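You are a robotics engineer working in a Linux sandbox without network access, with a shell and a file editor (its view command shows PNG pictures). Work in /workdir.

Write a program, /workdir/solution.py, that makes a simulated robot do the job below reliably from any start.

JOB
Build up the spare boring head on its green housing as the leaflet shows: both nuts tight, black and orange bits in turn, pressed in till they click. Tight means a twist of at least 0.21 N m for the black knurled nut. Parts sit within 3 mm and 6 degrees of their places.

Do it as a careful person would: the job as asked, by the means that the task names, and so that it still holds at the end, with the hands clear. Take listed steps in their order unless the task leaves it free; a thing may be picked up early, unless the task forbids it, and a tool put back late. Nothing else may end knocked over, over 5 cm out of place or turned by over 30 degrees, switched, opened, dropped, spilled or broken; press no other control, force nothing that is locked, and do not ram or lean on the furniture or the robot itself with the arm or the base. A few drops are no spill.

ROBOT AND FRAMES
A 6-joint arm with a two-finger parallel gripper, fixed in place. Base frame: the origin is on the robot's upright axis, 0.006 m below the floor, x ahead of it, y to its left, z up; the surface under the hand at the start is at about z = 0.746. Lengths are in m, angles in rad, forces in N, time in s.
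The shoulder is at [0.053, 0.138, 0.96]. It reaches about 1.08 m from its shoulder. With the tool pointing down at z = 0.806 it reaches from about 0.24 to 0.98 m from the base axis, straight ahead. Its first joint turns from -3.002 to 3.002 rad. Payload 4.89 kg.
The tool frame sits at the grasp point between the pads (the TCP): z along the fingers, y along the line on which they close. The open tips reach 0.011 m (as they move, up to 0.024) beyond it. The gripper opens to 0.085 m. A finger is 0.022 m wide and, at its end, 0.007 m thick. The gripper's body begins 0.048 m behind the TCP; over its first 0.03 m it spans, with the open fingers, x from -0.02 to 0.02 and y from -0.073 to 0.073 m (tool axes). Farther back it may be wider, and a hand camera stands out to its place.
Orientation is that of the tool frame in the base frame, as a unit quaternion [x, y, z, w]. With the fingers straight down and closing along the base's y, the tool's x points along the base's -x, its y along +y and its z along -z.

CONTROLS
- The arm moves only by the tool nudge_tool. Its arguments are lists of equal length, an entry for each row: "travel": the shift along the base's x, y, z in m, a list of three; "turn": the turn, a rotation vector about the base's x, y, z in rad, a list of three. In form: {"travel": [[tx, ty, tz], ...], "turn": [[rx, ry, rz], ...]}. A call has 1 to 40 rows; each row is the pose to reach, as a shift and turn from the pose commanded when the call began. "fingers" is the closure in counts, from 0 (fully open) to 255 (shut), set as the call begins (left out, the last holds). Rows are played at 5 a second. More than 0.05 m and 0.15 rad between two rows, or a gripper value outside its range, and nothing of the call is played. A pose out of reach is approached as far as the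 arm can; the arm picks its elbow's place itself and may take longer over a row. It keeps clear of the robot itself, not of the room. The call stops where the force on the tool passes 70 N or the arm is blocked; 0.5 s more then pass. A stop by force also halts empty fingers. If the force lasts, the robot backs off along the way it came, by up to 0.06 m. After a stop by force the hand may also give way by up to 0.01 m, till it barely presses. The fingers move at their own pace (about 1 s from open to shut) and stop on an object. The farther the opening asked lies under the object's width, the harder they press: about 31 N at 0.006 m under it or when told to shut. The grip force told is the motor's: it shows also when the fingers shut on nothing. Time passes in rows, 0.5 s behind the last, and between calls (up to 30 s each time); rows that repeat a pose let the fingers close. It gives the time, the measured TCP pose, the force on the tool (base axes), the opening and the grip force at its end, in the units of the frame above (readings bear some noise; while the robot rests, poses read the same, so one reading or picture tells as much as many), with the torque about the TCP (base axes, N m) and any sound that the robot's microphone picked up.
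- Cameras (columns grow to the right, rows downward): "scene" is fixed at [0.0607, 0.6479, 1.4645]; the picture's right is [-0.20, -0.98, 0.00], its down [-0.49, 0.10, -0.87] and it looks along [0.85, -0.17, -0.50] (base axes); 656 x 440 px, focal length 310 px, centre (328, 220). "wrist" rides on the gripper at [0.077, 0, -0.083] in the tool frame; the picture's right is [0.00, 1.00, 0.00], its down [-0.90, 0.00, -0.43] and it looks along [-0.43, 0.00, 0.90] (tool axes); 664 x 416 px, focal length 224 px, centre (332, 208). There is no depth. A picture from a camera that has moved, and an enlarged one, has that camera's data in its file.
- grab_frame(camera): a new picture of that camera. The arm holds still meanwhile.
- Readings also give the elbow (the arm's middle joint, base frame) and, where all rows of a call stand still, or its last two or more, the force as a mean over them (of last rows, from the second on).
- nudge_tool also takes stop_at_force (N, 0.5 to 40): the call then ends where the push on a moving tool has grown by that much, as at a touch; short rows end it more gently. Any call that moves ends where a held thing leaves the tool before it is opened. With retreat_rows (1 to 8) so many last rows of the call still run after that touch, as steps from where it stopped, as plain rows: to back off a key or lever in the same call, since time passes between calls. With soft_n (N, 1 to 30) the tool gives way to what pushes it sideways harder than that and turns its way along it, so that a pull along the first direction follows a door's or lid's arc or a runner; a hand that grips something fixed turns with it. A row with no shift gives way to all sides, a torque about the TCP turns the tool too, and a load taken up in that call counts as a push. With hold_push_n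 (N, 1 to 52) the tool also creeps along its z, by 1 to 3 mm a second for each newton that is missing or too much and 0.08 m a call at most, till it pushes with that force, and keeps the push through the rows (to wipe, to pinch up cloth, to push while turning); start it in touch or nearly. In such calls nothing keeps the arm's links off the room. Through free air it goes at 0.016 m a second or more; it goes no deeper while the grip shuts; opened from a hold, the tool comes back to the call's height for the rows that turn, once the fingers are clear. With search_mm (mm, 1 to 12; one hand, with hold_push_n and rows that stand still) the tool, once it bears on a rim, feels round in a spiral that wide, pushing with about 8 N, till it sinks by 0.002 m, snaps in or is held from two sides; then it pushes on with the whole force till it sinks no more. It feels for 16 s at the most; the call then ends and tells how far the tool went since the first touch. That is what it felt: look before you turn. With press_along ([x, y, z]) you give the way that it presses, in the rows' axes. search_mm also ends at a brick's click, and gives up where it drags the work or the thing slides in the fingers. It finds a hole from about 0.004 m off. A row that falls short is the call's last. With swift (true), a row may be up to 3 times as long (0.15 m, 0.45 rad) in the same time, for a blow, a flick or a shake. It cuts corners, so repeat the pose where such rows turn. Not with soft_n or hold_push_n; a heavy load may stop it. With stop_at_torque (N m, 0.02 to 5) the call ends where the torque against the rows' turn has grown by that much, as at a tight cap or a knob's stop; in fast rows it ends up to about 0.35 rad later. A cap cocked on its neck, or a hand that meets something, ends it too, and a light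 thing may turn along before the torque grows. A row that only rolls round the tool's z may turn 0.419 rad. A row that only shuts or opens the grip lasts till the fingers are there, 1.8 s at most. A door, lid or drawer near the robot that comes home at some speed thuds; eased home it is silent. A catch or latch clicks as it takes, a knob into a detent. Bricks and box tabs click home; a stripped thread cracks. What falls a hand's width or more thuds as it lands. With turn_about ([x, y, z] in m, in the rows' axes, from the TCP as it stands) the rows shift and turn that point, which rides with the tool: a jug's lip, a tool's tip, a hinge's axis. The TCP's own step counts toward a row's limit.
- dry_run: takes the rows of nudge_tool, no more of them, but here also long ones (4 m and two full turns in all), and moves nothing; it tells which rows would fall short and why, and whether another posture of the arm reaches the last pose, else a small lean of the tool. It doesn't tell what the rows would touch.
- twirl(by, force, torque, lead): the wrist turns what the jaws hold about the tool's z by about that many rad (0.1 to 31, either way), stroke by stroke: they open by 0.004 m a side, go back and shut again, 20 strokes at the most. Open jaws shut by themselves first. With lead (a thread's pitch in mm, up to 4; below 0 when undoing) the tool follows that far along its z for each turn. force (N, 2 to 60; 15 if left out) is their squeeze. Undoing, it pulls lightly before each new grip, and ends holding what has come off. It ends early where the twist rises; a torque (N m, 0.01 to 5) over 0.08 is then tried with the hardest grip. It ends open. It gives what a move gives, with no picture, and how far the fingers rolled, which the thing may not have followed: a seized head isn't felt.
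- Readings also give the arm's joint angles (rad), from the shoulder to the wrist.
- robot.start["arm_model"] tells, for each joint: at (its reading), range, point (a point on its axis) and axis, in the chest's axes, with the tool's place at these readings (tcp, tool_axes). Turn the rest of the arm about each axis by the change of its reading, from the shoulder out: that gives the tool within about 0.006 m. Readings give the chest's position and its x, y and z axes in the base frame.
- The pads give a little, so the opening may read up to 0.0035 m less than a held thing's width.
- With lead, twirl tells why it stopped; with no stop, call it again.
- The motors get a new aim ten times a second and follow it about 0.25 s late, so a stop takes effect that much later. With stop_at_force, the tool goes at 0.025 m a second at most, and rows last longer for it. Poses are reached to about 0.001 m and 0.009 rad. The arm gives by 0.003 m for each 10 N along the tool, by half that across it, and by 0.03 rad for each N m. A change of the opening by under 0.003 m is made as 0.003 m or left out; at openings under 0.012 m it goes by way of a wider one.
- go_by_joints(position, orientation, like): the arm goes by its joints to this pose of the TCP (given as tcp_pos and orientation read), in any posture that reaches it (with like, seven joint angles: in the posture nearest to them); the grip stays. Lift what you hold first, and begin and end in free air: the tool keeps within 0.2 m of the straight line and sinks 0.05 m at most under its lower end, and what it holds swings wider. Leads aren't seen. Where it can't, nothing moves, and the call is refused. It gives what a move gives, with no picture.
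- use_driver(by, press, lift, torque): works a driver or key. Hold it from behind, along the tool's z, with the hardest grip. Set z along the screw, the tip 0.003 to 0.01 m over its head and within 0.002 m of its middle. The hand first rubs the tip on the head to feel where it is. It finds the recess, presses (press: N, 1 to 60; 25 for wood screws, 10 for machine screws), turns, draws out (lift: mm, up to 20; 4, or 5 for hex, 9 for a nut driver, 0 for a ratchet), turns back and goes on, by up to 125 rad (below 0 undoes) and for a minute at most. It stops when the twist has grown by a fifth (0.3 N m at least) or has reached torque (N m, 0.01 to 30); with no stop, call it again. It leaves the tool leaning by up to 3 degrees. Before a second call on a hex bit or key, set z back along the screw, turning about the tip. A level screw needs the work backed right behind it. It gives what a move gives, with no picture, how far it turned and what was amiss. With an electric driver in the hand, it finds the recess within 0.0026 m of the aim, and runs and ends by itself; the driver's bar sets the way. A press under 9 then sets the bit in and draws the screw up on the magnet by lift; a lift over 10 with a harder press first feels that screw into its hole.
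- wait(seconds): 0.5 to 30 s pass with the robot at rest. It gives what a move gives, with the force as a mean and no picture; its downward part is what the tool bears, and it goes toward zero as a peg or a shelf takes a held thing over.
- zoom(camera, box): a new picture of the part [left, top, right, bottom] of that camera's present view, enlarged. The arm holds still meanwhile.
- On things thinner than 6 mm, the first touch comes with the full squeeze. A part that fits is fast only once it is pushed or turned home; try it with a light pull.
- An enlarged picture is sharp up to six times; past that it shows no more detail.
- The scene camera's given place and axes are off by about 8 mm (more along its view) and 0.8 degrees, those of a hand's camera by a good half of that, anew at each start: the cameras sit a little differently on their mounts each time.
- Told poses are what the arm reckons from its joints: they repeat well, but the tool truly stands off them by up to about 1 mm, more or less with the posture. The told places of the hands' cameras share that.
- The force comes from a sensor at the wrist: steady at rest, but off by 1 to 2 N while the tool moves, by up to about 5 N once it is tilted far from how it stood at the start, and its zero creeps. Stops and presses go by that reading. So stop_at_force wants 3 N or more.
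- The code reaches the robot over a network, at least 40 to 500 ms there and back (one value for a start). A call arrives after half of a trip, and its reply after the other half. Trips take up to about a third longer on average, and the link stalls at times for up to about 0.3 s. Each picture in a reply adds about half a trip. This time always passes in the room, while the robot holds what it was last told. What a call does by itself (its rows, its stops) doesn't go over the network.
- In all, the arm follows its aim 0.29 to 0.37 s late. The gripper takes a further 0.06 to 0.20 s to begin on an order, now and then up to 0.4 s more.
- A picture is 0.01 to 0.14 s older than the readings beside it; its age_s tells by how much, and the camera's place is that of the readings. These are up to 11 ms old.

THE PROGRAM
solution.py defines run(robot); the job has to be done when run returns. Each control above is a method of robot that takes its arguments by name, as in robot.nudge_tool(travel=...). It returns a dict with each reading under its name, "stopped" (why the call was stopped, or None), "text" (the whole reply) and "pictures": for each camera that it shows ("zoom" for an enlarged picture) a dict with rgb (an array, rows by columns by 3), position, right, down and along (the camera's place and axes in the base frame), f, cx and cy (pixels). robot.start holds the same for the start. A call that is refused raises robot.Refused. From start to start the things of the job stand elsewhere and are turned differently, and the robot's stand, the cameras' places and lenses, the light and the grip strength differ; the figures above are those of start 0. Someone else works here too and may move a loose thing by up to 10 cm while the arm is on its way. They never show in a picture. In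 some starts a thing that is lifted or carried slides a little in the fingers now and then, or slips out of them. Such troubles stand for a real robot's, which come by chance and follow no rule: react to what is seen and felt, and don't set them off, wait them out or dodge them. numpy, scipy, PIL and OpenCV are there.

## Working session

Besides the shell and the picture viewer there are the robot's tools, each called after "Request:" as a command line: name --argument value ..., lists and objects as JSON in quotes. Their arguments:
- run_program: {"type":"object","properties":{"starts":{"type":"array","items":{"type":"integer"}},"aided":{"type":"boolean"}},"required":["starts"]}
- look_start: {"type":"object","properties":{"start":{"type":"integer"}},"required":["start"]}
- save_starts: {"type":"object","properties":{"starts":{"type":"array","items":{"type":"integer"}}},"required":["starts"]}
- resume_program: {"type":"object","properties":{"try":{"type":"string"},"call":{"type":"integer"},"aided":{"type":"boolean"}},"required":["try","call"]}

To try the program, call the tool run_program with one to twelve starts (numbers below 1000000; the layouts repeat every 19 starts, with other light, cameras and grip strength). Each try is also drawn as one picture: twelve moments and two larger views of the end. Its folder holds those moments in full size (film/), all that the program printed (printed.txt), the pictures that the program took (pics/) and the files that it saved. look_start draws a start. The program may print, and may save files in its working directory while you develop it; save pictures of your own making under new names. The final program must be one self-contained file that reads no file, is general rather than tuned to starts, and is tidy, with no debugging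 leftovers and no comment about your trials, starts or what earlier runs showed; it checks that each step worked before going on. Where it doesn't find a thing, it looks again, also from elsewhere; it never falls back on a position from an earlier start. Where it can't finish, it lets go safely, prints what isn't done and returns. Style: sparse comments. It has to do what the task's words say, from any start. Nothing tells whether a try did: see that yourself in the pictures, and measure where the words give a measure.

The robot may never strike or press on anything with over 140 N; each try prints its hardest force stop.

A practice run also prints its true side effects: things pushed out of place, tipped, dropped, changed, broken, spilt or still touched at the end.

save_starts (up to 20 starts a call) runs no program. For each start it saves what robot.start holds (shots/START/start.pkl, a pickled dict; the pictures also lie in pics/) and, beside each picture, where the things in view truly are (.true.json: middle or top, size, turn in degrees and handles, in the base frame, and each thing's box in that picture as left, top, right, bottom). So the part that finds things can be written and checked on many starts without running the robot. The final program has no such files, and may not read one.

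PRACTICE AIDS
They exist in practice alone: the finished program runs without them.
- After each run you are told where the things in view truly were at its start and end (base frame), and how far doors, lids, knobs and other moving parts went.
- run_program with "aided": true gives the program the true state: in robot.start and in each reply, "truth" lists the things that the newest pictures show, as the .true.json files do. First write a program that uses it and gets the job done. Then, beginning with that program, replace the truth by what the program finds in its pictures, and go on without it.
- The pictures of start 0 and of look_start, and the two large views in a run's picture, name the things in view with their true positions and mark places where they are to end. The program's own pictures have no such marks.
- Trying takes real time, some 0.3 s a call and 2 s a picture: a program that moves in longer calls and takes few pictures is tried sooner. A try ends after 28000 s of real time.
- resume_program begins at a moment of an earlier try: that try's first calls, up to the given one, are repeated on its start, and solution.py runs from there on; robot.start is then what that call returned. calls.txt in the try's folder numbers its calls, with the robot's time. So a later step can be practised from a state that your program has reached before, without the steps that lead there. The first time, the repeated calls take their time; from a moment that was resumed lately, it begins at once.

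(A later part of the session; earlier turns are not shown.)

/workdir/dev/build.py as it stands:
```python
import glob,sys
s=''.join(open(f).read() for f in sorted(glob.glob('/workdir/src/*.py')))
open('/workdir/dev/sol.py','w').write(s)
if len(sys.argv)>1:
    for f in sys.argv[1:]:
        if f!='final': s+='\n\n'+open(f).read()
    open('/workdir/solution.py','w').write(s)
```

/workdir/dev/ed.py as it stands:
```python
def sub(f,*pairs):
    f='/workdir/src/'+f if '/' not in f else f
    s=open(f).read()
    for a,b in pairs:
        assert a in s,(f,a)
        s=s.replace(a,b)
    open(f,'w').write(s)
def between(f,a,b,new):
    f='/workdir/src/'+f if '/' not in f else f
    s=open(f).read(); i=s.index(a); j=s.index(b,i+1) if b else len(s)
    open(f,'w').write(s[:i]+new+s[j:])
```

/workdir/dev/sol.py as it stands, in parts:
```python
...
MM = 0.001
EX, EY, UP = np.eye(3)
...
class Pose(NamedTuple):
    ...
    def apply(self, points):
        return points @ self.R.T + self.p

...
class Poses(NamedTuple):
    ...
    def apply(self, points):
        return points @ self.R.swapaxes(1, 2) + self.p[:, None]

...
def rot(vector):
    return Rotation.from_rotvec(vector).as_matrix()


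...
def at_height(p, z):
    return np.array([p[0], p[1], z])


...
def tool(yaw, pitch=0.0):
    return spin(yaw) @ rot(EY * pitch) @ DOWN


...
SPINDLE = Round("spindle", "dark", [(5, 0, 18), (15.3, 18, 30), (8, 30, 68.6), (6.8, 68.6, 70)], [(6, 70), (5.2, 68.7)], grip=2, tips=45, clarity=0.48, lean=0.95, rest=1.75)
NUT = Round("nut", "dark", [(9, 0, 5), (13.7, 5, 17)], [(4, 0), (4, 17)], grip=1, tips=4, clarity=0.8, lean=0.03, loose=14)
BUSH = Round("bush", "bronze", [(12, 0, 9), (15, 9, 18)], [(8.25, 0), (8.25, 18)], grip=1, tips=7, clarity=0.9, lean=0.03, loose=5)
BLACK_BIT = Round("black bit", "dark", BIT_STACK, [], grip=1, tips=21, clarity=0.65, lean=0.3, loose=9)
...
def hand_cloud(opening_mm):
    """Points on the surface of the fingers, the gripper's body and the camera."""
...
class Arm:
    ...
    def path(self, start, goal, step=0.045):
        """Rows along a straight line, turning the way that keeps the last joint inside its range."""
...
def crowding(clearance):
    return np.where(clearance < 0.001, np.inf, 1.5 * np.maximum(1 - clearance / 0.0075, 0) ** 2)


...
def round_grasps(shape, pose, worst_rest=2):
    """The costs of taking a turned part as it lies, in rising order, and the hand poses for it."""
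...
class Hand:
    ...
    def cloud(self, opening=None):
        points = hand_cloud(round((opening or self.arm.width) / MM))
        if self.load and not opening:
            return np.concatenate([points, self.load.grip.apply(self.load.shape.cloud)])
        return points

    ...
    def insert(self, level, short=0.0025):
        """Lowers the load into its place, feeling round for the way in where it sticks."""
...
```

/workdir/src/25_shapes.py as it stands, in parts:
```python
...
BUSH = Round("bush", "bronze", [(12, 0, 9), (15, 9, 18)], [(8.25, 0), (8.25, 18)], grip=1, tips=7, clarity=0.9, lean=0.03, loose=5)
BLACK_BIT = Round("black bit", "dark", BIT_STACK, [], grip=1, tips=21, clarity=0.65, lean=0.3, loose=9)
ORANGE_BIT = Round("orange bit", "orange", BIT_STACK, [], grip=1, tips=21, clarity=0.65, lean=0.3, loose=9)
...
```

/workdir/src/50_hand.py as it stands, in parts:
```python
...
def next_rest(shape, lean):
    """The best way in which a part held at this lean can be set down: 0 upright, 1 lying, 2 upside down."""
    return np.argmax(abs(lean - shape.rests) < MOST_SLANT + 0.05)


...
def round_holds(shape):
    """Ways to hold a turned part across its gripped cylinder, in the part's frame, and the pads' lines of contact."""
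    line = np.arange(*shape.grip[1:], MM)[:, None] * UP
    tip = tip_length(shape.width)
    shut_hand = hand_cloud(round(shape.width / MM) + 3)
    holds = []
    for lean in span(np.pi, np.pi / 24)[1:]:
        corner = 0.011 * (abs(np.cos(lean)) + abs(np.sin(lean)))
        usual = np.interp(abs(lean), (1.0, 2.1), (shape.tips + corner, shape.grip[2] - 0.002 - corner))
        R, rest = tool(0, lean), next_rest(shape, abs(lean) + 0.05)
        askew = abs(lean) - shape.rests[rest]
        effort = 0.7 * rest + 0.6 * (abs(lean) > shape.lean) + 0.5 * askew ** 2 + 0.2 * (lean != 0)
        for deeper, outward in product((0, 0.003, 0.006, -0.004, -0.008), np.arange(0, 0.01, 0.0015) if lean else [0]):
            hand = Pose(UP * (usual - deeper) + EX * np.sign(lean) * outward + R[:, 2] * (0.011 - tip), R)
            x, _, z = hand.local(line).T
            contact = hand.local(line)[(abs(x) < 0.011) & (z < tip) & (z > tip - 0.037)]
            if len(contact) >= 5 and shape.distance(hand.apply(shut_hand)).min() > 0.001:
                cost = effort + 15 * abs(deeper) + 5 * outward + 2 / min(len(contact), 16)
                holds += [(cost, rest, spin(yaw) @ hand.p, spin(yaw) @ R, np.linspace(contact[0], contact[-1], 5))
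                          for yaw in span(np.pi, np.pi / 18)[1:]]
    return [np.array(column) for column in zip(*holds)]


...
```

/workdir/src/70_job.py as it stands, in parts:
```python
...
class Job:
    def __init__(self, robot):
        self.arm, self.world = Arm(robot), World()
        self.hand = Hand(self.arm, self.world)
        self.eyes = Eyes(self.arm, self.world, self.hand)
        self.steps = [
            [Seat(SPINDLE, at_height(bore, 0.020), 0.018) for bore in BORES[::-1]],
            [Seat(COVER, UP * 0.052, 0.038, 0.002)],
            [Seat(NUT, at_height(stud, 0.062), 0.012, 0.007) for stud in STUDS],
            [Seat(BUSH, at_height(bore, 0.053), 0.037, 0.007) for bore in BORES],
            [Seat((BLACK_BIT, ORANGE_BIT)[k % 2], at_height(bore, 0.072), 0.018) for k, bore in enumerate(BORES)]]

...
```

```bash
cd /workdir; cat > dev/t21.py <<'E'
import sys; sys.path.insert(0,'/workdir/dev')
from data import *
for shape,tilt in ((NUT,np.pi/2),(BUSH,np.pi/2),(BLACK_BIT,np.pi/2),(BLACK_BIT,1.69),(BLACK_BIT,1.41),(SPINDLE,1.75)):
    R=rot(EY*tilt); pose=Pose(UP*-(shape.cloud@R[2]).min(),R)
    c,P=round_grasps(shape,pose); low=P.apply(hand_cloud(round(shape.width/MM)+6))[...,2].min(1); c=c+crowding(6*(low-.001))
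    lean=np.degrees(np.arccos(-P.R[:,:,2]@R[:,2])).round()
    print(shape.name,tilt,[(int(l),round(c[lean==l].min(),2),round(low[lean==l][c[lean==l].argmin()]*1000,1)) for l in np.unique(lean) if l<110])
E
python3 dev/t21.py | sed 's/np.float64//g'
```

```text
nut 1.5707963267948966 [(30, (1.74), (2.9)), (38, (1.7), (2.6)), (45, (1.67), (2.5)), (52, (1.68), (2.7)), (60, (1.75), (3.1)), (68, (1.85), (2.3)), (75, (1.76), (3.2)), (82, (1.69), (2.9)), (90, (1.67), (2.7)), (97, (1.69), (2.9)), (105, (1.78), (3.2))]
bush 1.5707963267948966 [(30, (1.77), (2.7)), (38, (1.72), (2.4)), (45, (1.7), (2.3)), (52, (1.73), (2.5)), (60, (1.78), (3.0)), (68, (1.89), (2.1)), (75, (1.8), (3.1)), (82, (1.74), (2.7)), (90, (1.72), (4.1)), (97, (1.74), (2.7)), (105, (1.81), (3.1))]
black bit 1.5707963267948966 [(30, (2.28), (1.8)), (38, (2.6), (1.4)), (45, (2.82), (1.3)), (52, (2.64), (1.5)), (60, (2.18), (1.9)), (68, (2.4), (2.6)), (75, (2.16), (2.0)), (82, (2.15), (3.1)), (90, (2.03), (2.9)), (97, (2.14), (3.1)), (105, (2.17), (2.0))]
black bit 1.69 [(37, (2.15), (2.2)), (45, (2.35), (1.8)), (52, (2.4), (1.7)), (60, (2.24), (2.0)), (68, (2.41), (2.4)), (75, (2.16), (2.3)), (82, (2.09), (2.0)), (90, (2.03), (2.6)), (97, (1.76), (2.4)), (105, (1.86), (2.4))]
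black bit 1.41 [(22, (1.86), (2.3)), (23, (3.05), (1.3)), (30, (1.78), (2.1)), (38, (1.72), (2.1)), (45, (1.82), (2.4)), (52, (1.74), (2.3)), (60, (1.84), (2.9)), (68, (1.94), (2.4)), (75, (1.79), (2.2)), (82, (1.77), (2.6)), (90, (2.03), (2.3)), (97, (2.09), (2.4)), (105, (2.19), (2.1))]
spindle 1.75 [(45, (1.36), (2.4)), (52, (1.31), (2.2)), (60, (2.11), (2.4)), (68, (2.2), (2.4)), (75, (2.1), (2.3)), (82, (2.0), (2.2)), (83, (2.64), (2.1)), (90, (1.9), (2.3)), (97, (1.69), (2.2)), (105, (1.67), (3.0))]
```

```bash
cd /workdir; python3 - <<'E' && python3 dev/t21.py | sed 's/np.float64//g' && timeout 400 python3 dev/t20.py 0 3
import sys; sys.path.insert(0,'dev')
from ed import *
sub('25_shapes.py',('lean=0.3, loose=9','lean=1.2, loose=9'))
sub('50_hand.py',('''        R, rest = tool(0, lean), next_rest(shape, abs(lean) + 0.05)
        askew = abs(lean) - shape.rests[rest]
        effort = 0.7 * rest + 0.6 * (abs(lean) > shape.lean) + 0.5 * askew ** 2 + 0.2 * (lean != 0)
''','''        R, detour = tool(0, lean), abs(lean) > shape.lean
        rest = detour * next_rest(shape, abs(lean) + 0.05)
        effort = 1.2 * rest + 0.6 * detour + 0.2 * (lean != 0) + 0.5 * min((abs(lean) - shape.rests[rest]) ** 2, 0.7)
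'''))
sub('70_job.py',('at_height(bore, 0.072), 0.018)','at_height(bore, 0.072), 0.018, 0.007)'))
E
```

```text
nut 1.5707963267948966 [(30, (1.74), (2.9)), (38, (1.7), (2.6)), (45, (1.67), (2.5)), (52, (1.61), (2.7)), (60, (1.55), (3.1)), (68, (2.35), (2.3)), (75, (2.26), (3.2)), (82, (2.19), (2.9)), (90, (2.17), (2.7)), (97, (2.19), (2.9)), (105, (2.28), (3.2))]
bush 1.5707963267948966 [(30, (1.77), (2.7)), (38, (1.72), (2.4)), (45, (1.7), (2.3)), (52, (1.66), (2.5)), (60, (1.58), (3.0)), (68, (2.39), (2.1)), (75, (2.3), (3.1)), (82, (2.24), (2.7)), (90, (2.22), (4.1)), (97, (2.24), (2.7)), (105, (2.31), (3.1))]
black bit 1.5707963267948966 [(30, (1.68), (1.8)), (38, (2.0), (1.4)), (45, (2.22), (1.3)), (52, (1.97), (1.5)), (60, (1.38), (1.9)), (68, (1.38), (2.6)), (75, (2.66), (2.0)), (82, (2.65), (3.1)), (90, (2.53), (2.9)), (97, (2.64), (3.1)), (105, (2.67), (2.0))]
black bit 1.69 [(37, (1.55), (2.2)), (45, (1.75), (1.8)), (52, (1.73), (1.7)), (60, (1.44), (2.0)), (68, (1.39), (2.4)), (75, (2.66), (2.3)), (82, (2.59), (2.0)), (90, (2.53), (2.6)), (97, (2.26), (2.4)), (105, (2.36), (2.4))]
black bit 1.41 [(22, (1.26), (2.3)), (23, (2.45), (1.3)), (30, (1.18), (2.1)), (38, (1.12), (2.1)), (45, (1.22), (2.4)), (52, (1.07), (2.3)), (60, (1.05), (2.9)), (68, (0.91), (2.4)), (75, (2.29), (2.2)), (82, (2.27), (2.6)), (90, (2.53), (2.3)), (97, (2.59), (2.4)), (105, (2.69), (2.1))]
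spindle 1.75 [(45, (1.36), (2.4)), (52, (1.24), (2.2)), (60, (1.91), (2.4)), (68, (2.7), (2.4)), (75, (2.6), (2.3)), (82, (2.5), (2.2)), (83, (3.14), (2.1)), (90, (2.4), (2.3)), (97, (2.19), (2.2)), (105, (2.17), (3.0))]
12 1s sp(243,18 t100 sl5 ln105 c14.0) sp(300,-115 t100 sl48 ln52 c8.6)
8 0s sp(3,137 t60 sl23 ln37 c7.3)
3 3s nu(-269,41 t180 sl30 ln150 c11.6) !!there is no place to set the nut down nut t180 at [-269.   41.    7.]
12 1s bu(50,-62 t180 sl45 ln135 c7.3) bu(-15,130 t90 sl30 ln60 c6.6) bu
6 0s bu(228,136 t80 sl43 ln37 c4.0) bu
14 1s bl(-130,-59 t97 sl29 ln68 c8.1)
4 0s bl
13 0s !!the hand can't get at the spindle spindle t100 at [244. -69.  15.]
6 0s sp(267,-34 t60 sl23 ln37 c7.6)
14 2s nu(-80,64 t180 sl30 ln150 c9.8) !!there is no place to set the nut down nut t180 at [-80.  64.   7.]
11 5s bu(250,-104 t180 sl45 ln135 c10.9) bu(300,-115 t90 sl30 ln60 c6.6) bu(300,-115 t90 sl30 ln60 c6.6) bu(300,-115 t90 sl30 ln60 c6.6) bu(300,-115 t90 sl30 ln60 c6.6) !!the bush couldn't be gripped in a useful way bush t180 at [ 250. -104.    7.]
10 7s bu(197,-176 t80 sl28 ln60 c6.6) bu(300,-150 t90 sl30 ln60 c6.6) bu(300,-150 t90 sl30 ln60 c6.6) bu(300,-150 t90 sl30 ln60 c6.6) bu(300,-150 t90 sl30 ln60 c6.6) !!the bush couldn't be gripped in a useful way bush t80 at [ 207. -171.   15.]
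10 0s bl(-322,96 t97 sl29 ln68 c10.6)
4 0s bl
2 0s sp(273,133 t100 sl20 ln120 c6.8) sp(300,-10 t100 sl48 ln52 c8.6)
7 0s sp(21,-198 t60 sl11 ln52 c5.9)
7 3s nu(-25,68 t180 sl30 ln150 c10.2) !!there is no place to set the nut down nut t180 at [-25.  68.   7.]
11 5s bu(245,-154 t180 sl45 ln135 c7.4) bu(300,-115 t90 sl30 ln60 c6.6) bu(300,-115 t90 sl30 ln60 c6.6) bu(300,-115 t90 sl30 ln60 c6.6) bu(300,-115 t90 sl30 ln60 c6.6) !!the bush couldn't be gripped in a useful way bush t180 at [ 245. -154.    7.]
8 0s bu(-244,43 t80 sl28 ln52 c4.9) bu
1 0s bl(293,-134 t97 sl29 ln68 c10.6)
3 0s bl
```

```bash
cd /workdir; python3 - <<'E' && timeout 400 python3 dev/t20.py 1 3 && python3 dev/build.py dev/rec.py dev/trace.py
import sys; sys.path.insert(0,'dev')
from ed import *
sub('50_hand.py',('''        effort = 1.2 * rest + 0.6 * detour + 0.2 * (lean != 0) + 0.5 * min((abs(lean) - shape.rests[rest]) ** 2, 0.7)
''','''        askew = (abs(lean) - shape.rests[rest]) ** 2
        effort = 1.2 * rest + 0.2 * (lean != 0) + 0.25 * askew + detour * (0.6 + 0.35 * askew)
'''))
E
```

```text
6 1s sp(-256,142 t100 sl40 ln60 c5.7) sp
7 0s sp(-75,98 t60 sl17 ln60 c5.1) sp
3 1s nu(-55,-152 t180 sl45 ln135 c8.2) nu(-15,-150 t90 sl45 ln45 c11.8) nu
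5 3s bu(-168,-25 t180 sl30 ln150 c6.5) !!there is no place to set the bush down bush t180 at [-168.  -25.    7.]
1 0s bu(67,107 t80 sl58 ln22 c4.6) bu
14 1s bl(150,-124 t97 sl8 ln105 c7.3) bl(-365,-115 t90 sl22 ln67 c11.4)
13 0s bl
12 0s sp(-70,112 t100 sl10 ln97 c8.1) sp(-120,130 t100 sl48 ln52 c8.6)
4 0s sp(-302,-107 t60 sl11 ln52 c1.3)
8 1s nu(201,-155 t180 sl0 ln180 c2.7) nu(55,130 t180 sl45 ln135 c10.8) nu(55,130 t90 sl45 ln45 c11.8) nu
14 0s bu(67,-63 t180 sl45 ln135 c8.5) bu(-365,-80 t90 sl45 ln45 c11.1) bu
11 0s bu(-62,-125 t80 sl43 ln37 c6.1) bu
6 0s bl(43,110 t97 sl1 ln97 c10.8) bl(20,130 t90 sl30 ln60 c7.3)
13 0s bl
13 0s sp(-328,-133 t100 sl48 ln52 c8.6)
14 1s sp(116,-101 t60 sl8 ln52 c6.2)
6 2s nu(168,42 t180 sl0 ln180 c7.7) nu(300,-115 t180 sl45 ln135 c10.8) nu(300,-115 t90 sl45 ln45 c11.8) nu
1 0s bu(-116,-166 t180 sl45 ln135 c9.2) bu(-15,-150 t90 sl52 ln37 c11.2) bu
13 0s bu(-130,-152 t80 sl28 ln60 c4.1) bu
8 0s bl(-130,115 t97 sl29 ln68 c7.7)
6 0s bl
```

Request:
run_program --starts '[5,0,2,9]' --aided true

```text
start 5: the program ran to its end; ended at 1249 s after 740 calls; force stops 0; side effects: none; picture: runs/013_start5/film.png
truly, at the start (base frame, m): geared spindle middle [0.414, 0.431, 0.779], turned -14.0 degrees; geared spindle middle [0.773, 0.461, 0.779], turned -179.0 degrees; geared spindle middle [0.537, 0.653, 0.779], turned 20.0 degrees; geared spindle middle [0.542, 0.595, 0.779], turned -49.0 degrees; geared spindle middle [0.524, 0.524, 0.779], turned -126.0 degrees; head cover middle [0.475, 0.23, 0.765], turned -87.0 degrees; bronze bush middle [0.689, 0.184, 0.754], turned 132.0 degrees; bronze bush middle [0.78, 0.092, 0.754], turned -79.0 degrees; bronze bush middle [0.696, 0.252, 0.754], turned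 -180.0 degrees; bronze bush middle [0.68, -0.08, 0.754], turned -112.0 degrees; bronze bush middle [0.748, 0.201, 0.754], turned 93.0 degrees; black knurled nut middle [0.694, 0.396, 0.753], turned -12.0 degrees; black knurled nut middle [0.768, 0.302, 0.753], turned -75.0 degrees; black boring bit middle [0.5, 0.021, 0.786], turned -87.0 degrees; orange boring bit middle [0.644, 0.029, 0.786], turned -87.0 degrees; black boring bit middle [0.548, 0.024, 0.786], turned -87.0 degrees
truly, at the end (base frame, m): geared spindle middle [0.609, 0.174, 0.799], turned -45.0 degrees; geared spindle middle [0.602, 0.301, 0.799], turned 171.0 degrees; geared spindle middle [0.604, 0.269, 0.8], turned -10.0 degrees; geared spindle middle [0.605, 0.237, 0.799], turned -73.0 degrees; geared spindle middle [0.607, 0.205, 0.799], turned 153.0 degrees; head cover middle [0.605, 0.237, 0.801], turned -87.0 degrees; bronze bush middle [0.604, 0.269, 0.808], turned -162.0 degrees; bronze bush middle [0.607, 0.205, 0.81], turned -69.0 degrees; bronze bush middle [0.605, 0.237, 0.809], turned -101.0 degrees; bronze bush middle [0.602, 0.301, 0.806], turned -33.0 degrees; bronze bush middle [0.609, 0.173, 0.809], turned 107.0 degrees; black knurled nut middle [0.599, 0.349, 0.815], turned -25.0 degrees; black knurled nut middle [0.611, 0.125, 0.815], turned -87.0 degrees; black boring bit middle [0.5, 0.021, 0.786], turned -87.0 degrees; orange boring bit middle [0.644, 0.029, 0.786], turned -87.0 degrees; black boring bit middle [0.548, 0.024, 0.786], turned -87.0 degrees
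Trying again: the bush isn't properly in the fingers.
Trying again: the bush is no longer where it was.
Stopping: too many attempts went wrong.
Not fitted: 3 x bush, 3 x black bit, 2 x orange bit
calls 740 time 1249.2 cpu 28

start 0: the program ran to its end; ended at 1208 s after 771 calls; force stops 0; side effects: none; picture: runs/013_start0/film.png
truly, at the start (base frame, m): geared spindle middle [0.768, 0.612, 0.781], turned -112.0 degrees; geared spindle middle [0.777, 0.353, 0.781], turned -75.0 degrees; geared spindle middle [0.627, 0.448, 0.781], turned -87.0 degrees; geared spindle middle [0.782, 0.689, 0.781], turned -92.0 degrees; geared spindle middle [0.684, 0.579, 0.781], turned 43.0 degrees; head cover middle [0.543, 0.33, 0.767], turned -92.0 degrees; bronze bush middle [0.819, 0.07, 0.755], turned 64.0 degrees; bronze bush middle [0.478, 0.298, 0.755], turned -97.0 degrees; bronze bush middle [0.65, 0.027, 0.755], turned 51.0 degrees; bronze bush middle [0.605, 0.26, 0.755], turned 92.0 degrees; bronze bush middle [0.769, 0.179, 0.755], turned -158.0 degrees; black knurled nut middle [0.583, 0.717, 0.754], turned 152.0 degrees; black knurled nut middle [0.781, 0.472, 0.754], turned -73.0 degrees; black boring bit middle [0.549, 0.12, 0.788], turned -92.0 degrees; orange boring bit middle [0.693, 0.114, 0.788], turned -92.0 degrees; black boring bit middle [0.597, 0.118, 0.788], turned -92.0 degrees
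truly, at the end (base frame, m): geared spindle middle [0.674, 0.357, 0.801], turned 173.0 degrees; geared spindle middle [0.672, 0.293, 0.801], turned -129.0 degrees; geared spindle middle [0.67, 0.261, 0.801], turned -97.0 degrees; geared spindle middle [0.676, 0.389, 0.801], turned -42.0 degrees; geared spindle middle [0.673, 0.325, 0.801], turned 23.0 degrees; head cover middle [0.673, 0.325, 0.803], turned -92.0 degrees; bronze bush middle [0.671, 0.261, 0.808], turned 89.0 degrees; bronze bush middle [0.676, 0.389, 0.808], turned -72.0 degrees; bronze bush middle [0.675, 0.357, 0.81], turned 88.0 degrees; bronze bush middle [0.673, 0.325, 0.808], turned 156.0 degrees; bronze bush middle [0.672, 0.293, 0.808], turned -144.0 degrees; black knurled nut middle [0.669, 0.213, 0.816], turned 91.0 degrees; black knurled nut middle [0.677, 0.437, 0.816], turned -74.0 degrees; black boring bit middle [0.549, 0.12, 0.788], turned -92.0 degrees; orange boring bit middle [0.693, 0.114, 0.788], turned -92.0 degrees; black boring bit middle [0.597, 0.118, 0.788], turned -92.0 degrees
Stopping: too many attempts went wrong.
Not fitted: 3 x black bit, 2 x orange bit
calls 771 time 1208.1 cpu 30

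start 2: the program ran to its end; ended at 1420 s after 825 calls; force stops 0; side effects: none; picture: runs/013_start2/film.png
truly, at the start (base frame, m): geared spindle middle [0.806, 0.336, 0.784], turned -139.0 degrees; geared spindle middle [0.864, 0.67, 0.784], turned 103.0 degrees; geared spindle middle [0.878, 0.58, 0.784], turned 146.0 degrees; geared spindle middle [0.641, 0.374, 0.784], turned -122.0 degrees; geared spindle middle [0.806, 0.464, 0.784], turned 135.0 degrees; head cover middle [0.568, 0.327, 0.77], turned -92.0 degrees; bronze bush middle [0.601, 0.062, 0.758], turned -102.0 degrees; bronze bush middle [0.788, 0.199, 0.758], turned 147.0 degrees; bronze bush middle [0.745, -0.008, 0.758], turned -155.0 degrees; bronze bush middle [0.52, 0.037, 0.758], turned 163.0 degrees; bronze bush middle [0.823, 0.025, 0.758], turned -78.0 degrees; black knurled nut middle [0.749, 0.654, 0.757], turned -36.0 degrees; black boring bit middle [0.575, 0.116, 0.791], turned -92.0 degrees; orange boring bit middle [0.719, 0.112, 0.791], turned -92.0 degrees; black boring bit middle [0.623, 0.115, 0.791], turned -92.0 degrees; orange boring bit middle [0.767, 0.11, 0.791], turned -92.0 degrees
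truly, at the end (base frame, m): geared spindle middle [0.697, 0.29, 0.804], turned 172.0 degrees; geared spindle middle [0.7, 0.386, 0.804], turned 5.0 degrees; geared spindle middle [0.699, 0.354, 0.804], turned -134.0 degrees; geared spindle middle [0.696, 0.258, 0.804], turned -136.0 degrees; geared spindle middle [0.698, 0.322, 0.804], turned 125.0 degrees; head cover middle [0.698, 0.322, 0.806], turned -92.0 degrees; bronze bush middle [0.699, 0.354, 0.811], turned -72.0 degrees; bronze bush middle [0.697, 0.29, 0.811], turned -156.0 degrees; bronze bush middle [0.698, 0.323, 0.811], turned -127.0 degrees; bronze bush middle [0.7, 0.386, 0.811], turned -146.0 degrees; bronze bush middle [0.696, 0.258, 0.811], turned -58.0 degrees; black knurled nut middle [0.702, 0.434, 0.819], turned -46.0 degrees; black knurled nut middle [0.694, 0.211, 0.819], turned -177.0 degrees; black boring bit middle [0.7, 0.386, 0.858], turned -73.0 degrees; orange boring bit middle [0.699, 0.354, 0.858], turned -43.0 degrees; black boring bit middle [0.698, 0.323, 0.858], turned -75.0 degrees
The boring head is built up.
calls 825 time 1419.5 cpu 30

start 9: the program ran to its end; ended at 734 s after 638 calls; force stops 0; side effects: none; picture: runs/013_start9/film.png
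truly, at the start (base frame, m): geared spindle middle [0.616, 0.254, 0.769], turned 64.0 degrees; geared spindle middle [0.406, 0.633, 0.769], turned 110.0 degrees; geared spindle middle [0.668, 0.534, 0.752], turned -78.0 degrees; geared spindle middle [0.559, 0.424, 0.769], turned -53.0 degrees; geared spindle middle [0.369, 0.571, 0.769], turned 121.0 degrees; head cover middle [0.38, 0.267, 0.755], turned -83.0 degrees; bronze bush middle [0.622, 0.132, 0.743], turned -144.0 degrees; bronze bush middle [0.363, 0.08, 0.743], turned -112.0 degrees; bronze bush middle [0.37, -0.028, 0.743], turned 60.0 degrees; bronze bush middle [0.77, 0.025, 0.743], turned 86.0 degrees; bronze bush middle [0.456, 0.253, 0.743], turned -83.0 degrees; black knurled nut middle [0.601, 0.628, 0.742], turned 72.0 degrees; black knurled nut middle [0.308, 0.523, 0.742], turned 75.0 degrees; black boring bit middle [0.418, 0.06, 0.776], turned -83.0 degrees; orange boring bit middle [0.561, 0.077, 0.776], turned -83.0 degrees; black boring bit middle [0.466, 0.066, 0.776], turned -83.0 degrees
truly, at the end (base frame, m): geared spindle middle [0.517, 0.218, 0.789], turned 54.0 degrees; geared spindle middle [0.505, 0.314, 0.789], turned 80.0 degrees; geared spindle middle [0.502, 0.345, 0.789], turned -121.0 degrees; geared spindle middle [0.509, 0.282, 0.789], turned -64.0 degrees; geared spindle middle [0.513, 0.251, 0.789], turned 46.0 degrees; head cover middle [0.51, 0.283, 0.791], turned -83.0 degrees; bronze bush middle [0.622, 0.132, 0.743], turned -144.0 degrees; bronze bush middle [0.363, 0.08, 0.743], turned -112.0 degrees; bronze bush middle [0.37, -0.028, 0.743], turned 60.0 degrees; bronze bush middle [0.77, 0.025, 0.743], turned 86.0 degrees; bronze bush middle [0.456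, 0.253, 0.743], turned -83.0 degrees; black knurled nut middle [0.601, 0.628, 0.742], turned 72.0 degrees; black knurled nut middle [0.277, 0.488, 0.742], turned -164.0 degrees; black boring bit middle [0.418, 0.06, 0.776], turned -83.0 degrees; orange boring bit middle [0.561, 0.077, 0.776], turned -83.0 degrees; black boring bit middle [0.466, 0.066, 0.776], turned -83.0 degrees
Trying again: the spindle isn't properly in the fingers.
Trying again: the spindle isn't properly in the fingers.
Trying again: the nut isn't properly in the fingers.
Trying again: the nut is no longer where it was.
Trying again: the nut is no longer where it was.
Trying again: the nut is no longer where it was.
Trying again: the nut is no longer where it was.
Trying again: the nut is no longer where it was.
Trying again: the nut is no longer where it was.
Trying again: the nut is no longer where it was.
Trying again: the nut is no longer where it was.
Trying again: the nut is no longer where it was.
Trying again: the nut is no longer where it was.
Trying again: the nut is no longer where it was.
Stopping: too many attempts went wrong.
Not fitted: 2 x nut, 5 x bush, 3 x black bit, 2 x orange bit
calls 638 time 734.0 cpu 51
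```

```bash
cd /workdir; cut -c1-230 runs/013_start2/dbg.txt | sed 's/np.float64//g; s/  */ /g' | sed -n '25,200p'
```

```text
[189 228s] settle ([-25.9 -0. 115.4] yaw 180 slant 30) [ 0.1 0.6 -0.3]
[191 232s] lower 6 left 0.2 [-31.7 0.3 20.2] [ 1.3 -0. -0.4]
[193 236s] > pick spindle ([-352.4 155.5 0. ] ax [0. 0. 1.])
[202 246s] settle ([-346.2 147.6 107.5] yaw 130 slant 37) [-0.3 -0.3 -0.3]
[207 253s] take 1.23 [-353.3 156.1 0. ] ([-346.2 147.6 71. ] yaw 130 slant 37) clear 30.0 w 0.0147 grip [34.2 -0. 63.2] lean 37
[214 264s] likeness 0.60 0.59 889
[218 269s] settle ([-73.6 -5.6 115.1] yaw 30 slant 37) [ 0.2 -0.2 -0.2]
[220 273s] lower 6 left 0.1 [-63.4 0.4 20.1] [0.6 0.4 0.9]
[231 286s] heights [-0.3 -0.2 0.8] [-0.7 0.1 0.4] [-0.5 -0.3 0.9] [0.2 0. 0.9] [-0.1 -0.5 0.8] [0.93 0.92 0.96 0.96 0.9 ]
[231 286s] > pick cover ([ 0. -130.2 16. ] ax [0. 0. 1.])
[240 298s] settle ([ -0.2 -130.2 93.1] yaw 180 slant 0) [-0.1 0.2 0.1]
[245 306s] take 0.97 [ -0.2 -130.2 16. ] ([ -0.2 -130.2 39.2] yaw 180 slant 0) clear 30.0 w 0.0521 grip [-0. -0. 23.4] lean 0
[251 312s] likeness 0.72 0.72 779
[255 317s] settle ([ 0. -0. 119.4] yaw 180 slant 0) [-0. -0.2 -0.6]
[257 322s] lower 6 left -0.1 [ 0. -0.5 51.9] [ 0.5 0.1 -2.4]
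[269 338s] heights [-0.1 -0.3 -0.2] [0.7]
[269 338s] > pick nut ([-333.4 40.4 0. ] ax [0. 0. 1.])
[278 351s] settle ([-330.9 38.5 99.6] yaw 140 slant 15) [-0.5 0.5 0.2]
[283 359s] take 0.91 [-333.5 40.6 0. ] ([-330.9 38.5 29.8] yaw 140 slant 15) clear 24.5 w 0.0275 grip [ 5.1 0. 29.7] lean 15
[290 367s] likeness 0.73 0.72 951
[294 372s] settle ([-327.6 -151.4 41. ] yaw 150 slant 15) [-0.4 0.3 0.5]
[296 376s] lower 4 left 3.0 [-330.3 -149.9 -0. ] [ 0.5 -0.5 0. ]
[298 379s] park ([-330.3 -149.9 -0. ] ax [-0.003 0.001 1. ])
[298 379s] > pick nut ([-330.3 -149.9 -0. ] ax [-0.003 0.001 1. ])
[307 388s] settle ([-330.4 -150. 97.5] yaw 150 slant 0) [ 0.3 -0.3 0. ]
[312 397s] take 0.96 [-330.4 -150. 0. ] ([-330.4 -150. 27.8] yaw 150 slant 0) clear 24.7 w 0.0275 grip [-0.2 -0. 27.7] lean 0
[318 404s] likeness 0.70 0.70 978
[322 409s] settle ([-111.8 -0.2 107.7] yaw 135 slant 0) [0.3 0.3 0. ]
[324 412s] lower 6 left 7.5 [-111.9 0.3 69.5] [ 0.2 -0.2 0.2]
[331 588s] STOPPED the twist at the wrist rose to the torque asked for
[335 593s] STOPPED stopped in row 3: the torque grew by the amount asked; the commanded pose is now the measured one
[336 595s] bears_twist True [(-0.03, -0.087), (-0.09, -0.087), (-0.25, -0.063), (-0.03, -0.073)]
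[337 596s] > pick nut ([-426.8 -67.2 0. ] ax [0. 0. 1.])
[346 606s] settle ([-424.5 -68.9 99.9] yaw 140 slant 15) [-0.2 -0.2 0.2]
[351 615s] take 0.87 [-427. -66.8 0. ] ([-424.5 -68.9 29.8] yaw 140 slant 15) clear 24.5 w 0.0275 grip [ 4.5 0. 29.8] lean 15
[358 622s] likeness 0.78 0.78 952
[362 627s] settle ([-327.6 -152.4 41. ] yaw 135 slant 15) [-0.2 -0.1 -0.2]
[364 631s] lower 4 left 3.0 [-330.5 -149.9 0. ] [0.2 0. 0.1]
[366 634s] park ([-330.5 -149.9 0. ] ax [ 0.001 -0.003 1. ])
[366 634s] > pick nut ([-330.5 -149.9 0. ] ax [ 0.001 -0.003 1. ])
[375 643s] settle ([-330.5 -150. 97.5] yaw 140 slant 0) [-0.5 0.4 -0.3]
[380 652s] take 0.94 [-330.5 -150. 0. ] ([-330.5 -150. 27.8] yaw 140 slant 0) clear 24.7 w 0.0273 grip [ 0.6 -0. 27.9] lean 0
[387 662s] likeness 0.53 0.53 982
[391 667s] settle ([112. 0.6 107.9] yaw 90 slant 0) [ 0. 0.2 -0.1]
[393 670s] lower 6 left 7.2 [112. 0.1 69.2] [ 0.2 -0. 0.8]
[398 842s] STOPPED the twist at the wrist rose to the torque asked for
[402 847s] STOPPED stopped in row 3: the torque grew by the amount asked; the commanded pose is now the measured one
[403 849s] bears_twist True [(-0.03, -0.689), (-0.08, -0.691), (-0.19, -0.681), (-0.03, -0.684)]
[421 870s] heights [-0.2 0.4 -0.9] [-0.3 -0.1 -0.5] [0.83 0.84]
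[421 870s] > pick bush ([ 291.5 -168.7 0. ] ax [0. 0. 1.])
[430 883s] settle ([ 291.1 -168. 97.3] yaw 100 slant 0) [-0.1 0.3 0.5]
[435 891s] take 1.09 [ 291.1 -168. 0. ] ([ 291.1 -168. 30.6] yaw 100 slant 0) clear 30.0 w 0.0296 grip [-0.2 0. 30.1] lean 0
[441 899s] likeness 0.71 0.71 781
[445 904s] settle ([-63.8 -0.1 126.1] yaw 150 slant 0) [-0. 0. -0.1]
[447 909s] lower 6 left 2.5 [-64. 0. 55.5] [ 0.7 -0.2 0.7]
[449 912s] > pick bush ([263.9 -88.4 0. ] ax [0. 0. 1.])
[460 925s] settle ([263.1 -88.5 97.3] yaw 150 slant 0) [-0.4 0.6 0.3]
[465 934s] take 1.09 [263.1 -88.5 0. ] ([263.1 -88.5 30.6] yaw 150 slant 0) clear 9.4 w 0.0292 grip [-0.2 -0. 30.6] lean 0
[471 941s] likeness 0.82 0.82 714
[475 946s] settle ([-31.9 -0. 126.6] yaw 180 slant 0) [ 0.2 -0.2 -0.3]
[477 951s] lower 6 left 2.2 [-31.9 -0. 55.2] [ 0.4 -0. 0.1]
[479 954s] > pick bush ([328.7 57.2 0. ] ax [0. 0. 1.])
[490 967s] settle ([328.4 57.2 97.3] yaw 150 slant 0) [-0.3 0.1 -0.5]
[495 975s] take 1.09 [328.4 57.2 0. ] ([328.4 57.2 30.6] yaw 150 slant 0) clear 30.0 w 0.03 grip [ 0.2 -0. 30.9] lean 0
[501 983s] likeness 0.74 0.74 717
[505 988s] settle ([ -0. 0. 126.9] yaw 180 slant 0) [ 0.1 0. -0. ]
[507 993s] lower 6 left 1.7 [ 0. -0.1 54.7] [ 0.8 -0.5 0.5]
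[509 996s] > pick bush ([120.4 93.3 0. ] ax [0. 0. 1.])
[520 1008s] settle ([120.5 93.7 97.3] yaw 150 slant 0) [ 0.3 -0.3 0.6]
[525 1016s] take 1.07 [120.5 93.7 0. ] ([120.5 93.7 30.6] yaw 150 slant 0) clear 9.5 w 0.03 grip [-0.4 0. 29.9] lean 0
[531 1022s] likeness 0.78 0.80 715
[535 1027s] settle ([ 32.3 -0. 125.9] yaw 180 slant 0) [ 0.3 -0.1 -0.4]
[537 1032s] lower 6 left 4.5 [32.2 0.3 57.5] [-0.6 -0.6 -1.1]
[539 1035s] > pick bush ([293.8 134.5 0. ] ax [0. 0. 1.])
[550 1047s] settle ([293. 134.5 97.3] yaw 160 slant 0) [0.2 0.3 1.5]
[555 1056s] take 1.09 [293. 134.5 0. ] ([293. 134.5 30.6] yaw 160 slant 0) clear 30.0 w 0.03 grip [-0.3 0. 30.1] lean 0
[561 1063s] likeness 0.81 0.81 727
[565 1068s] settle ([ 64.2 -0. 126.2] yaw 180 slant 0) [-0.8 -0.1 1.1]
[567 1072s] lower 6 left 2.5 [63.4 -0. 55.5] [0.2 0.6 0.3]
[578 1088s] heights [ 0.2 0.1 -0.6] [ 0.2 0.2 -0.7] [-0.1 0.1 -0.5] [0.3 0.4 5.2] [-0. 0.2 -0.2] [0.64 0.64 0.7 0.68 0.67]
[578 1088s] > pick bush ([32.3 0.4 58.2] ax [0. 0. 1.])
[587 1099s] settle ([ 31.9 0.1 110.5] yaw 160 slant 0) [ 0.2 0.2 -0.2]
[592 1106s] take 0.74 [31.9 0.1 58.2] ([31.9 0.1 88.8] yaw 160 slant 0) clear 4.4 w 0.0292 grip [-0.2 -0. 30.7] lean 0
[598 1112s] likeness 0.29 0.29 894
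[602 1116s] settle ([ 32.2 -0. 126.7] yaw 180 slant 0) [ 0.3 0.5 -0.4]
[604 1121s] lower 6 left 4.8 [31.8 0.1 57.8] [ 0.6 -0.2 -1.7]
[615 1137s] heights [ 0.3 -0.2 -0.5] [ 0.4 -0.1 -0.6] [ 0.1 -0.2 -0.4] [0.5 0.4 5.1] [ 0.1 -0. -0.3] [0.65 0.64 0.7 0.69 0.68]
[615 1137s] > pick bush ([32.5 0.4 58.1] ax [0. 0. 1.])
[624 1148s] settle ([ 31.9 0.1 110.4] yaw 160 slant 0) [ 0. -0.1 1.2]
[629 1155s] take 0.76 [31.9 0.1 58.1] ([31.9 0.1 88.7] yaw 160 slant 0) clear 4.3 w 0.0296 grip [-0.4 0. 30.9] lean 0
[635 1160s] likeness 0.27 0.27 877
[639 1165s] settle ([ 32.2 -0.1 126.9] yaw 165 slant 0) [-0.1 -0.1 1. ]
[641 1170s] lower 6 left 1.7 [31.9 0.3 54.7] [-0. -0.1 0.1]
[652 1185s] heights [ 0.1 -0. -0.6] [ 0.2 0.1 -0.7] [-0.1 -0.1 -0.5] [ 0.3 0.2 -0.4] [ 0. 0.2 -0.4] [0.65 0.65 0.7 0.71 0.69]
[652 1185s] > pick black bit ([ 210. -116.2 5. ] ax [0. 0. 1.])
[661 1197s] settle ([ 209.7 -115.9 113.7] yaw 100 slant 0) [-0.2 -0.6 -0.4]
[666 1206s] take 0.99 [ 209.7 -115.9 5. ] ([ 209.7 -115.9 54.3] yaw 100 slant 0) clear 7.6 w 0.0155 grip [-0.3 -0. 49.7] lean 0
[672 1213s] likeness 0.64 0.64 909
[676 1218s] settle ([-63.9 -0.3 145.7] yaw 120 slant 0) [-0.2 0.4 -0.1]
[677 1220s] HEARD snap
[678 1221s] lower 6 left 2.8 [-63.5 0.1 74.8] [ 0.6 -0.7 -5.6]
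[680 1224s] lower 18 left -0.2 [-64.2 0.7 71.8] [ 2.3 -4. 14.9]
[682 1228s] > pick orange bit ([210. 27.6 5. ] ax [0. 0. 1.])
[693 1242s] settle ([210. 27.9 113.7] yaw 100 slant 0) [0.3 0.6 1.5]
[698 1250s] take 0.86 [210. 27.9 5. ] ([210. 27.9 54.3] yaw 100 slant 0) clear 7.6 w 0.0155 grip [ 0.3 -0. 49.2] lean 0
[705 1258s] likeness 0.72 0.72 850
[709 1263s] settle ([-32.1 0.1 145.3] yaw 150 slant 0) [ 0.2 -0.4 1.5]
[711 1267s] lower 6 left 4.9 [-31.7 -0.1 76.9] [-0. -0.3 -1.5]
[712 1269s] HEARD snap
[713 1270s] lower 18 left -0.2 [-32.1 -0.1 71.8] [-0.3 -0.4 0.2]
[715 1273s] > pick black bit ([210. -68.1 5. ] ax [0. 0. 1.])
[724 1284s] settle ([209.8 -68. 113.7] yaw 130 slant 0) [-0.1 0.3 -0.7]
[729 1292s] take 0.98 [209.8 -68. 5. ] ([209.8 -68. 54.3] yaw 130 slant 0) clear 7.6 w 0.0155 grip [ 0. -0. 49.9] lean 0
[736 1300s] likeness 0.60 0.68 856
[740 1305s] settle ([ -0.2 0.1 145.9] yaw 150 slant 0) [-0.3 0.4 -0.2]
[742 1308s] lower 6 left 4.8 [-0.3 0.1 76.8] [-0. -0.2 -3.3]
[743 1310s] HEARD snap
[744 1312s] lower 18 left 0.8 [ 0. 0.7 72.8] [-0.3 0.2 0.3]
[746 1315s] > pick orange bit ([210.1 75.6 5. ] ax [0. 0. 1.])
[757 1329s] settle ([209.9 75.9 113.7] yaw 130 slant 0) [ 0.4 0.3 -0.2]
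[762 1337s] take 0.93 [209.9 75.9 5. ] ([209.9 75.9 54.3] yaw 130 slant 0) clear 7.6 w 0.0155 grip [-0.1 0. 49.3] lean 0
[769 1345s] likeness 0.79 0.79 857
[773 1350s] settle ([ 32.1 -0.1 145.3] yaw 150 slant 0) [-0.1 0.3 -0.1]
[775 1354s] lower 6 left 5.0 [32.2 0.4 77. ] [-0.4 -0.6 -1.9]
[776 1355s] HEARD snap
[777 1357s] lower 18 left -0.1 [31.9 0.4 71.9] [-0.3 -0.6 0.4]
[779 1360s] > pick black bit ([210. -20. 5.] ax [0. 0. 1.])
[789 1371s] settle ([209.7 -20.2 113.7] yaw 140 slant 0) [-0.2 0.1 -0.5]
[794 1379s] take 1.0 [209.7 -20.2 5. ] ([209.7 -20.2 54.3] yaw 140 slant 0) clear 7.6 w 0.0155 grip [ 0.5 -0. 49.3] lean 0
[801 1387s] likeness 0.67 0.67 833
[805 1392s] settle ([ 63.7 0.2 145.4] yaw 150 slant 0) [ 0.1 -0.2 -0. ]
[807 1395s] lower 6 left 5.2 [64.2 0. 77.2] [ 0.1 -0.7 -1.5]
[808 1397s] HEARD snap
[809 1398s] lower 18 left 0.1 [63.9 0.4 72.1] [-0.3 -0.2 0.1]
[820 1413s] heights [-0.1 0.6 -1.1] [ 0.1 -0.2 -0.7] [-0.2 0.5 -0.7] [ 0.2 0.6 -0.8] [ 0.1 0.4 -0.9] [0.81 0.87 0.86 0.8 0.78]
```

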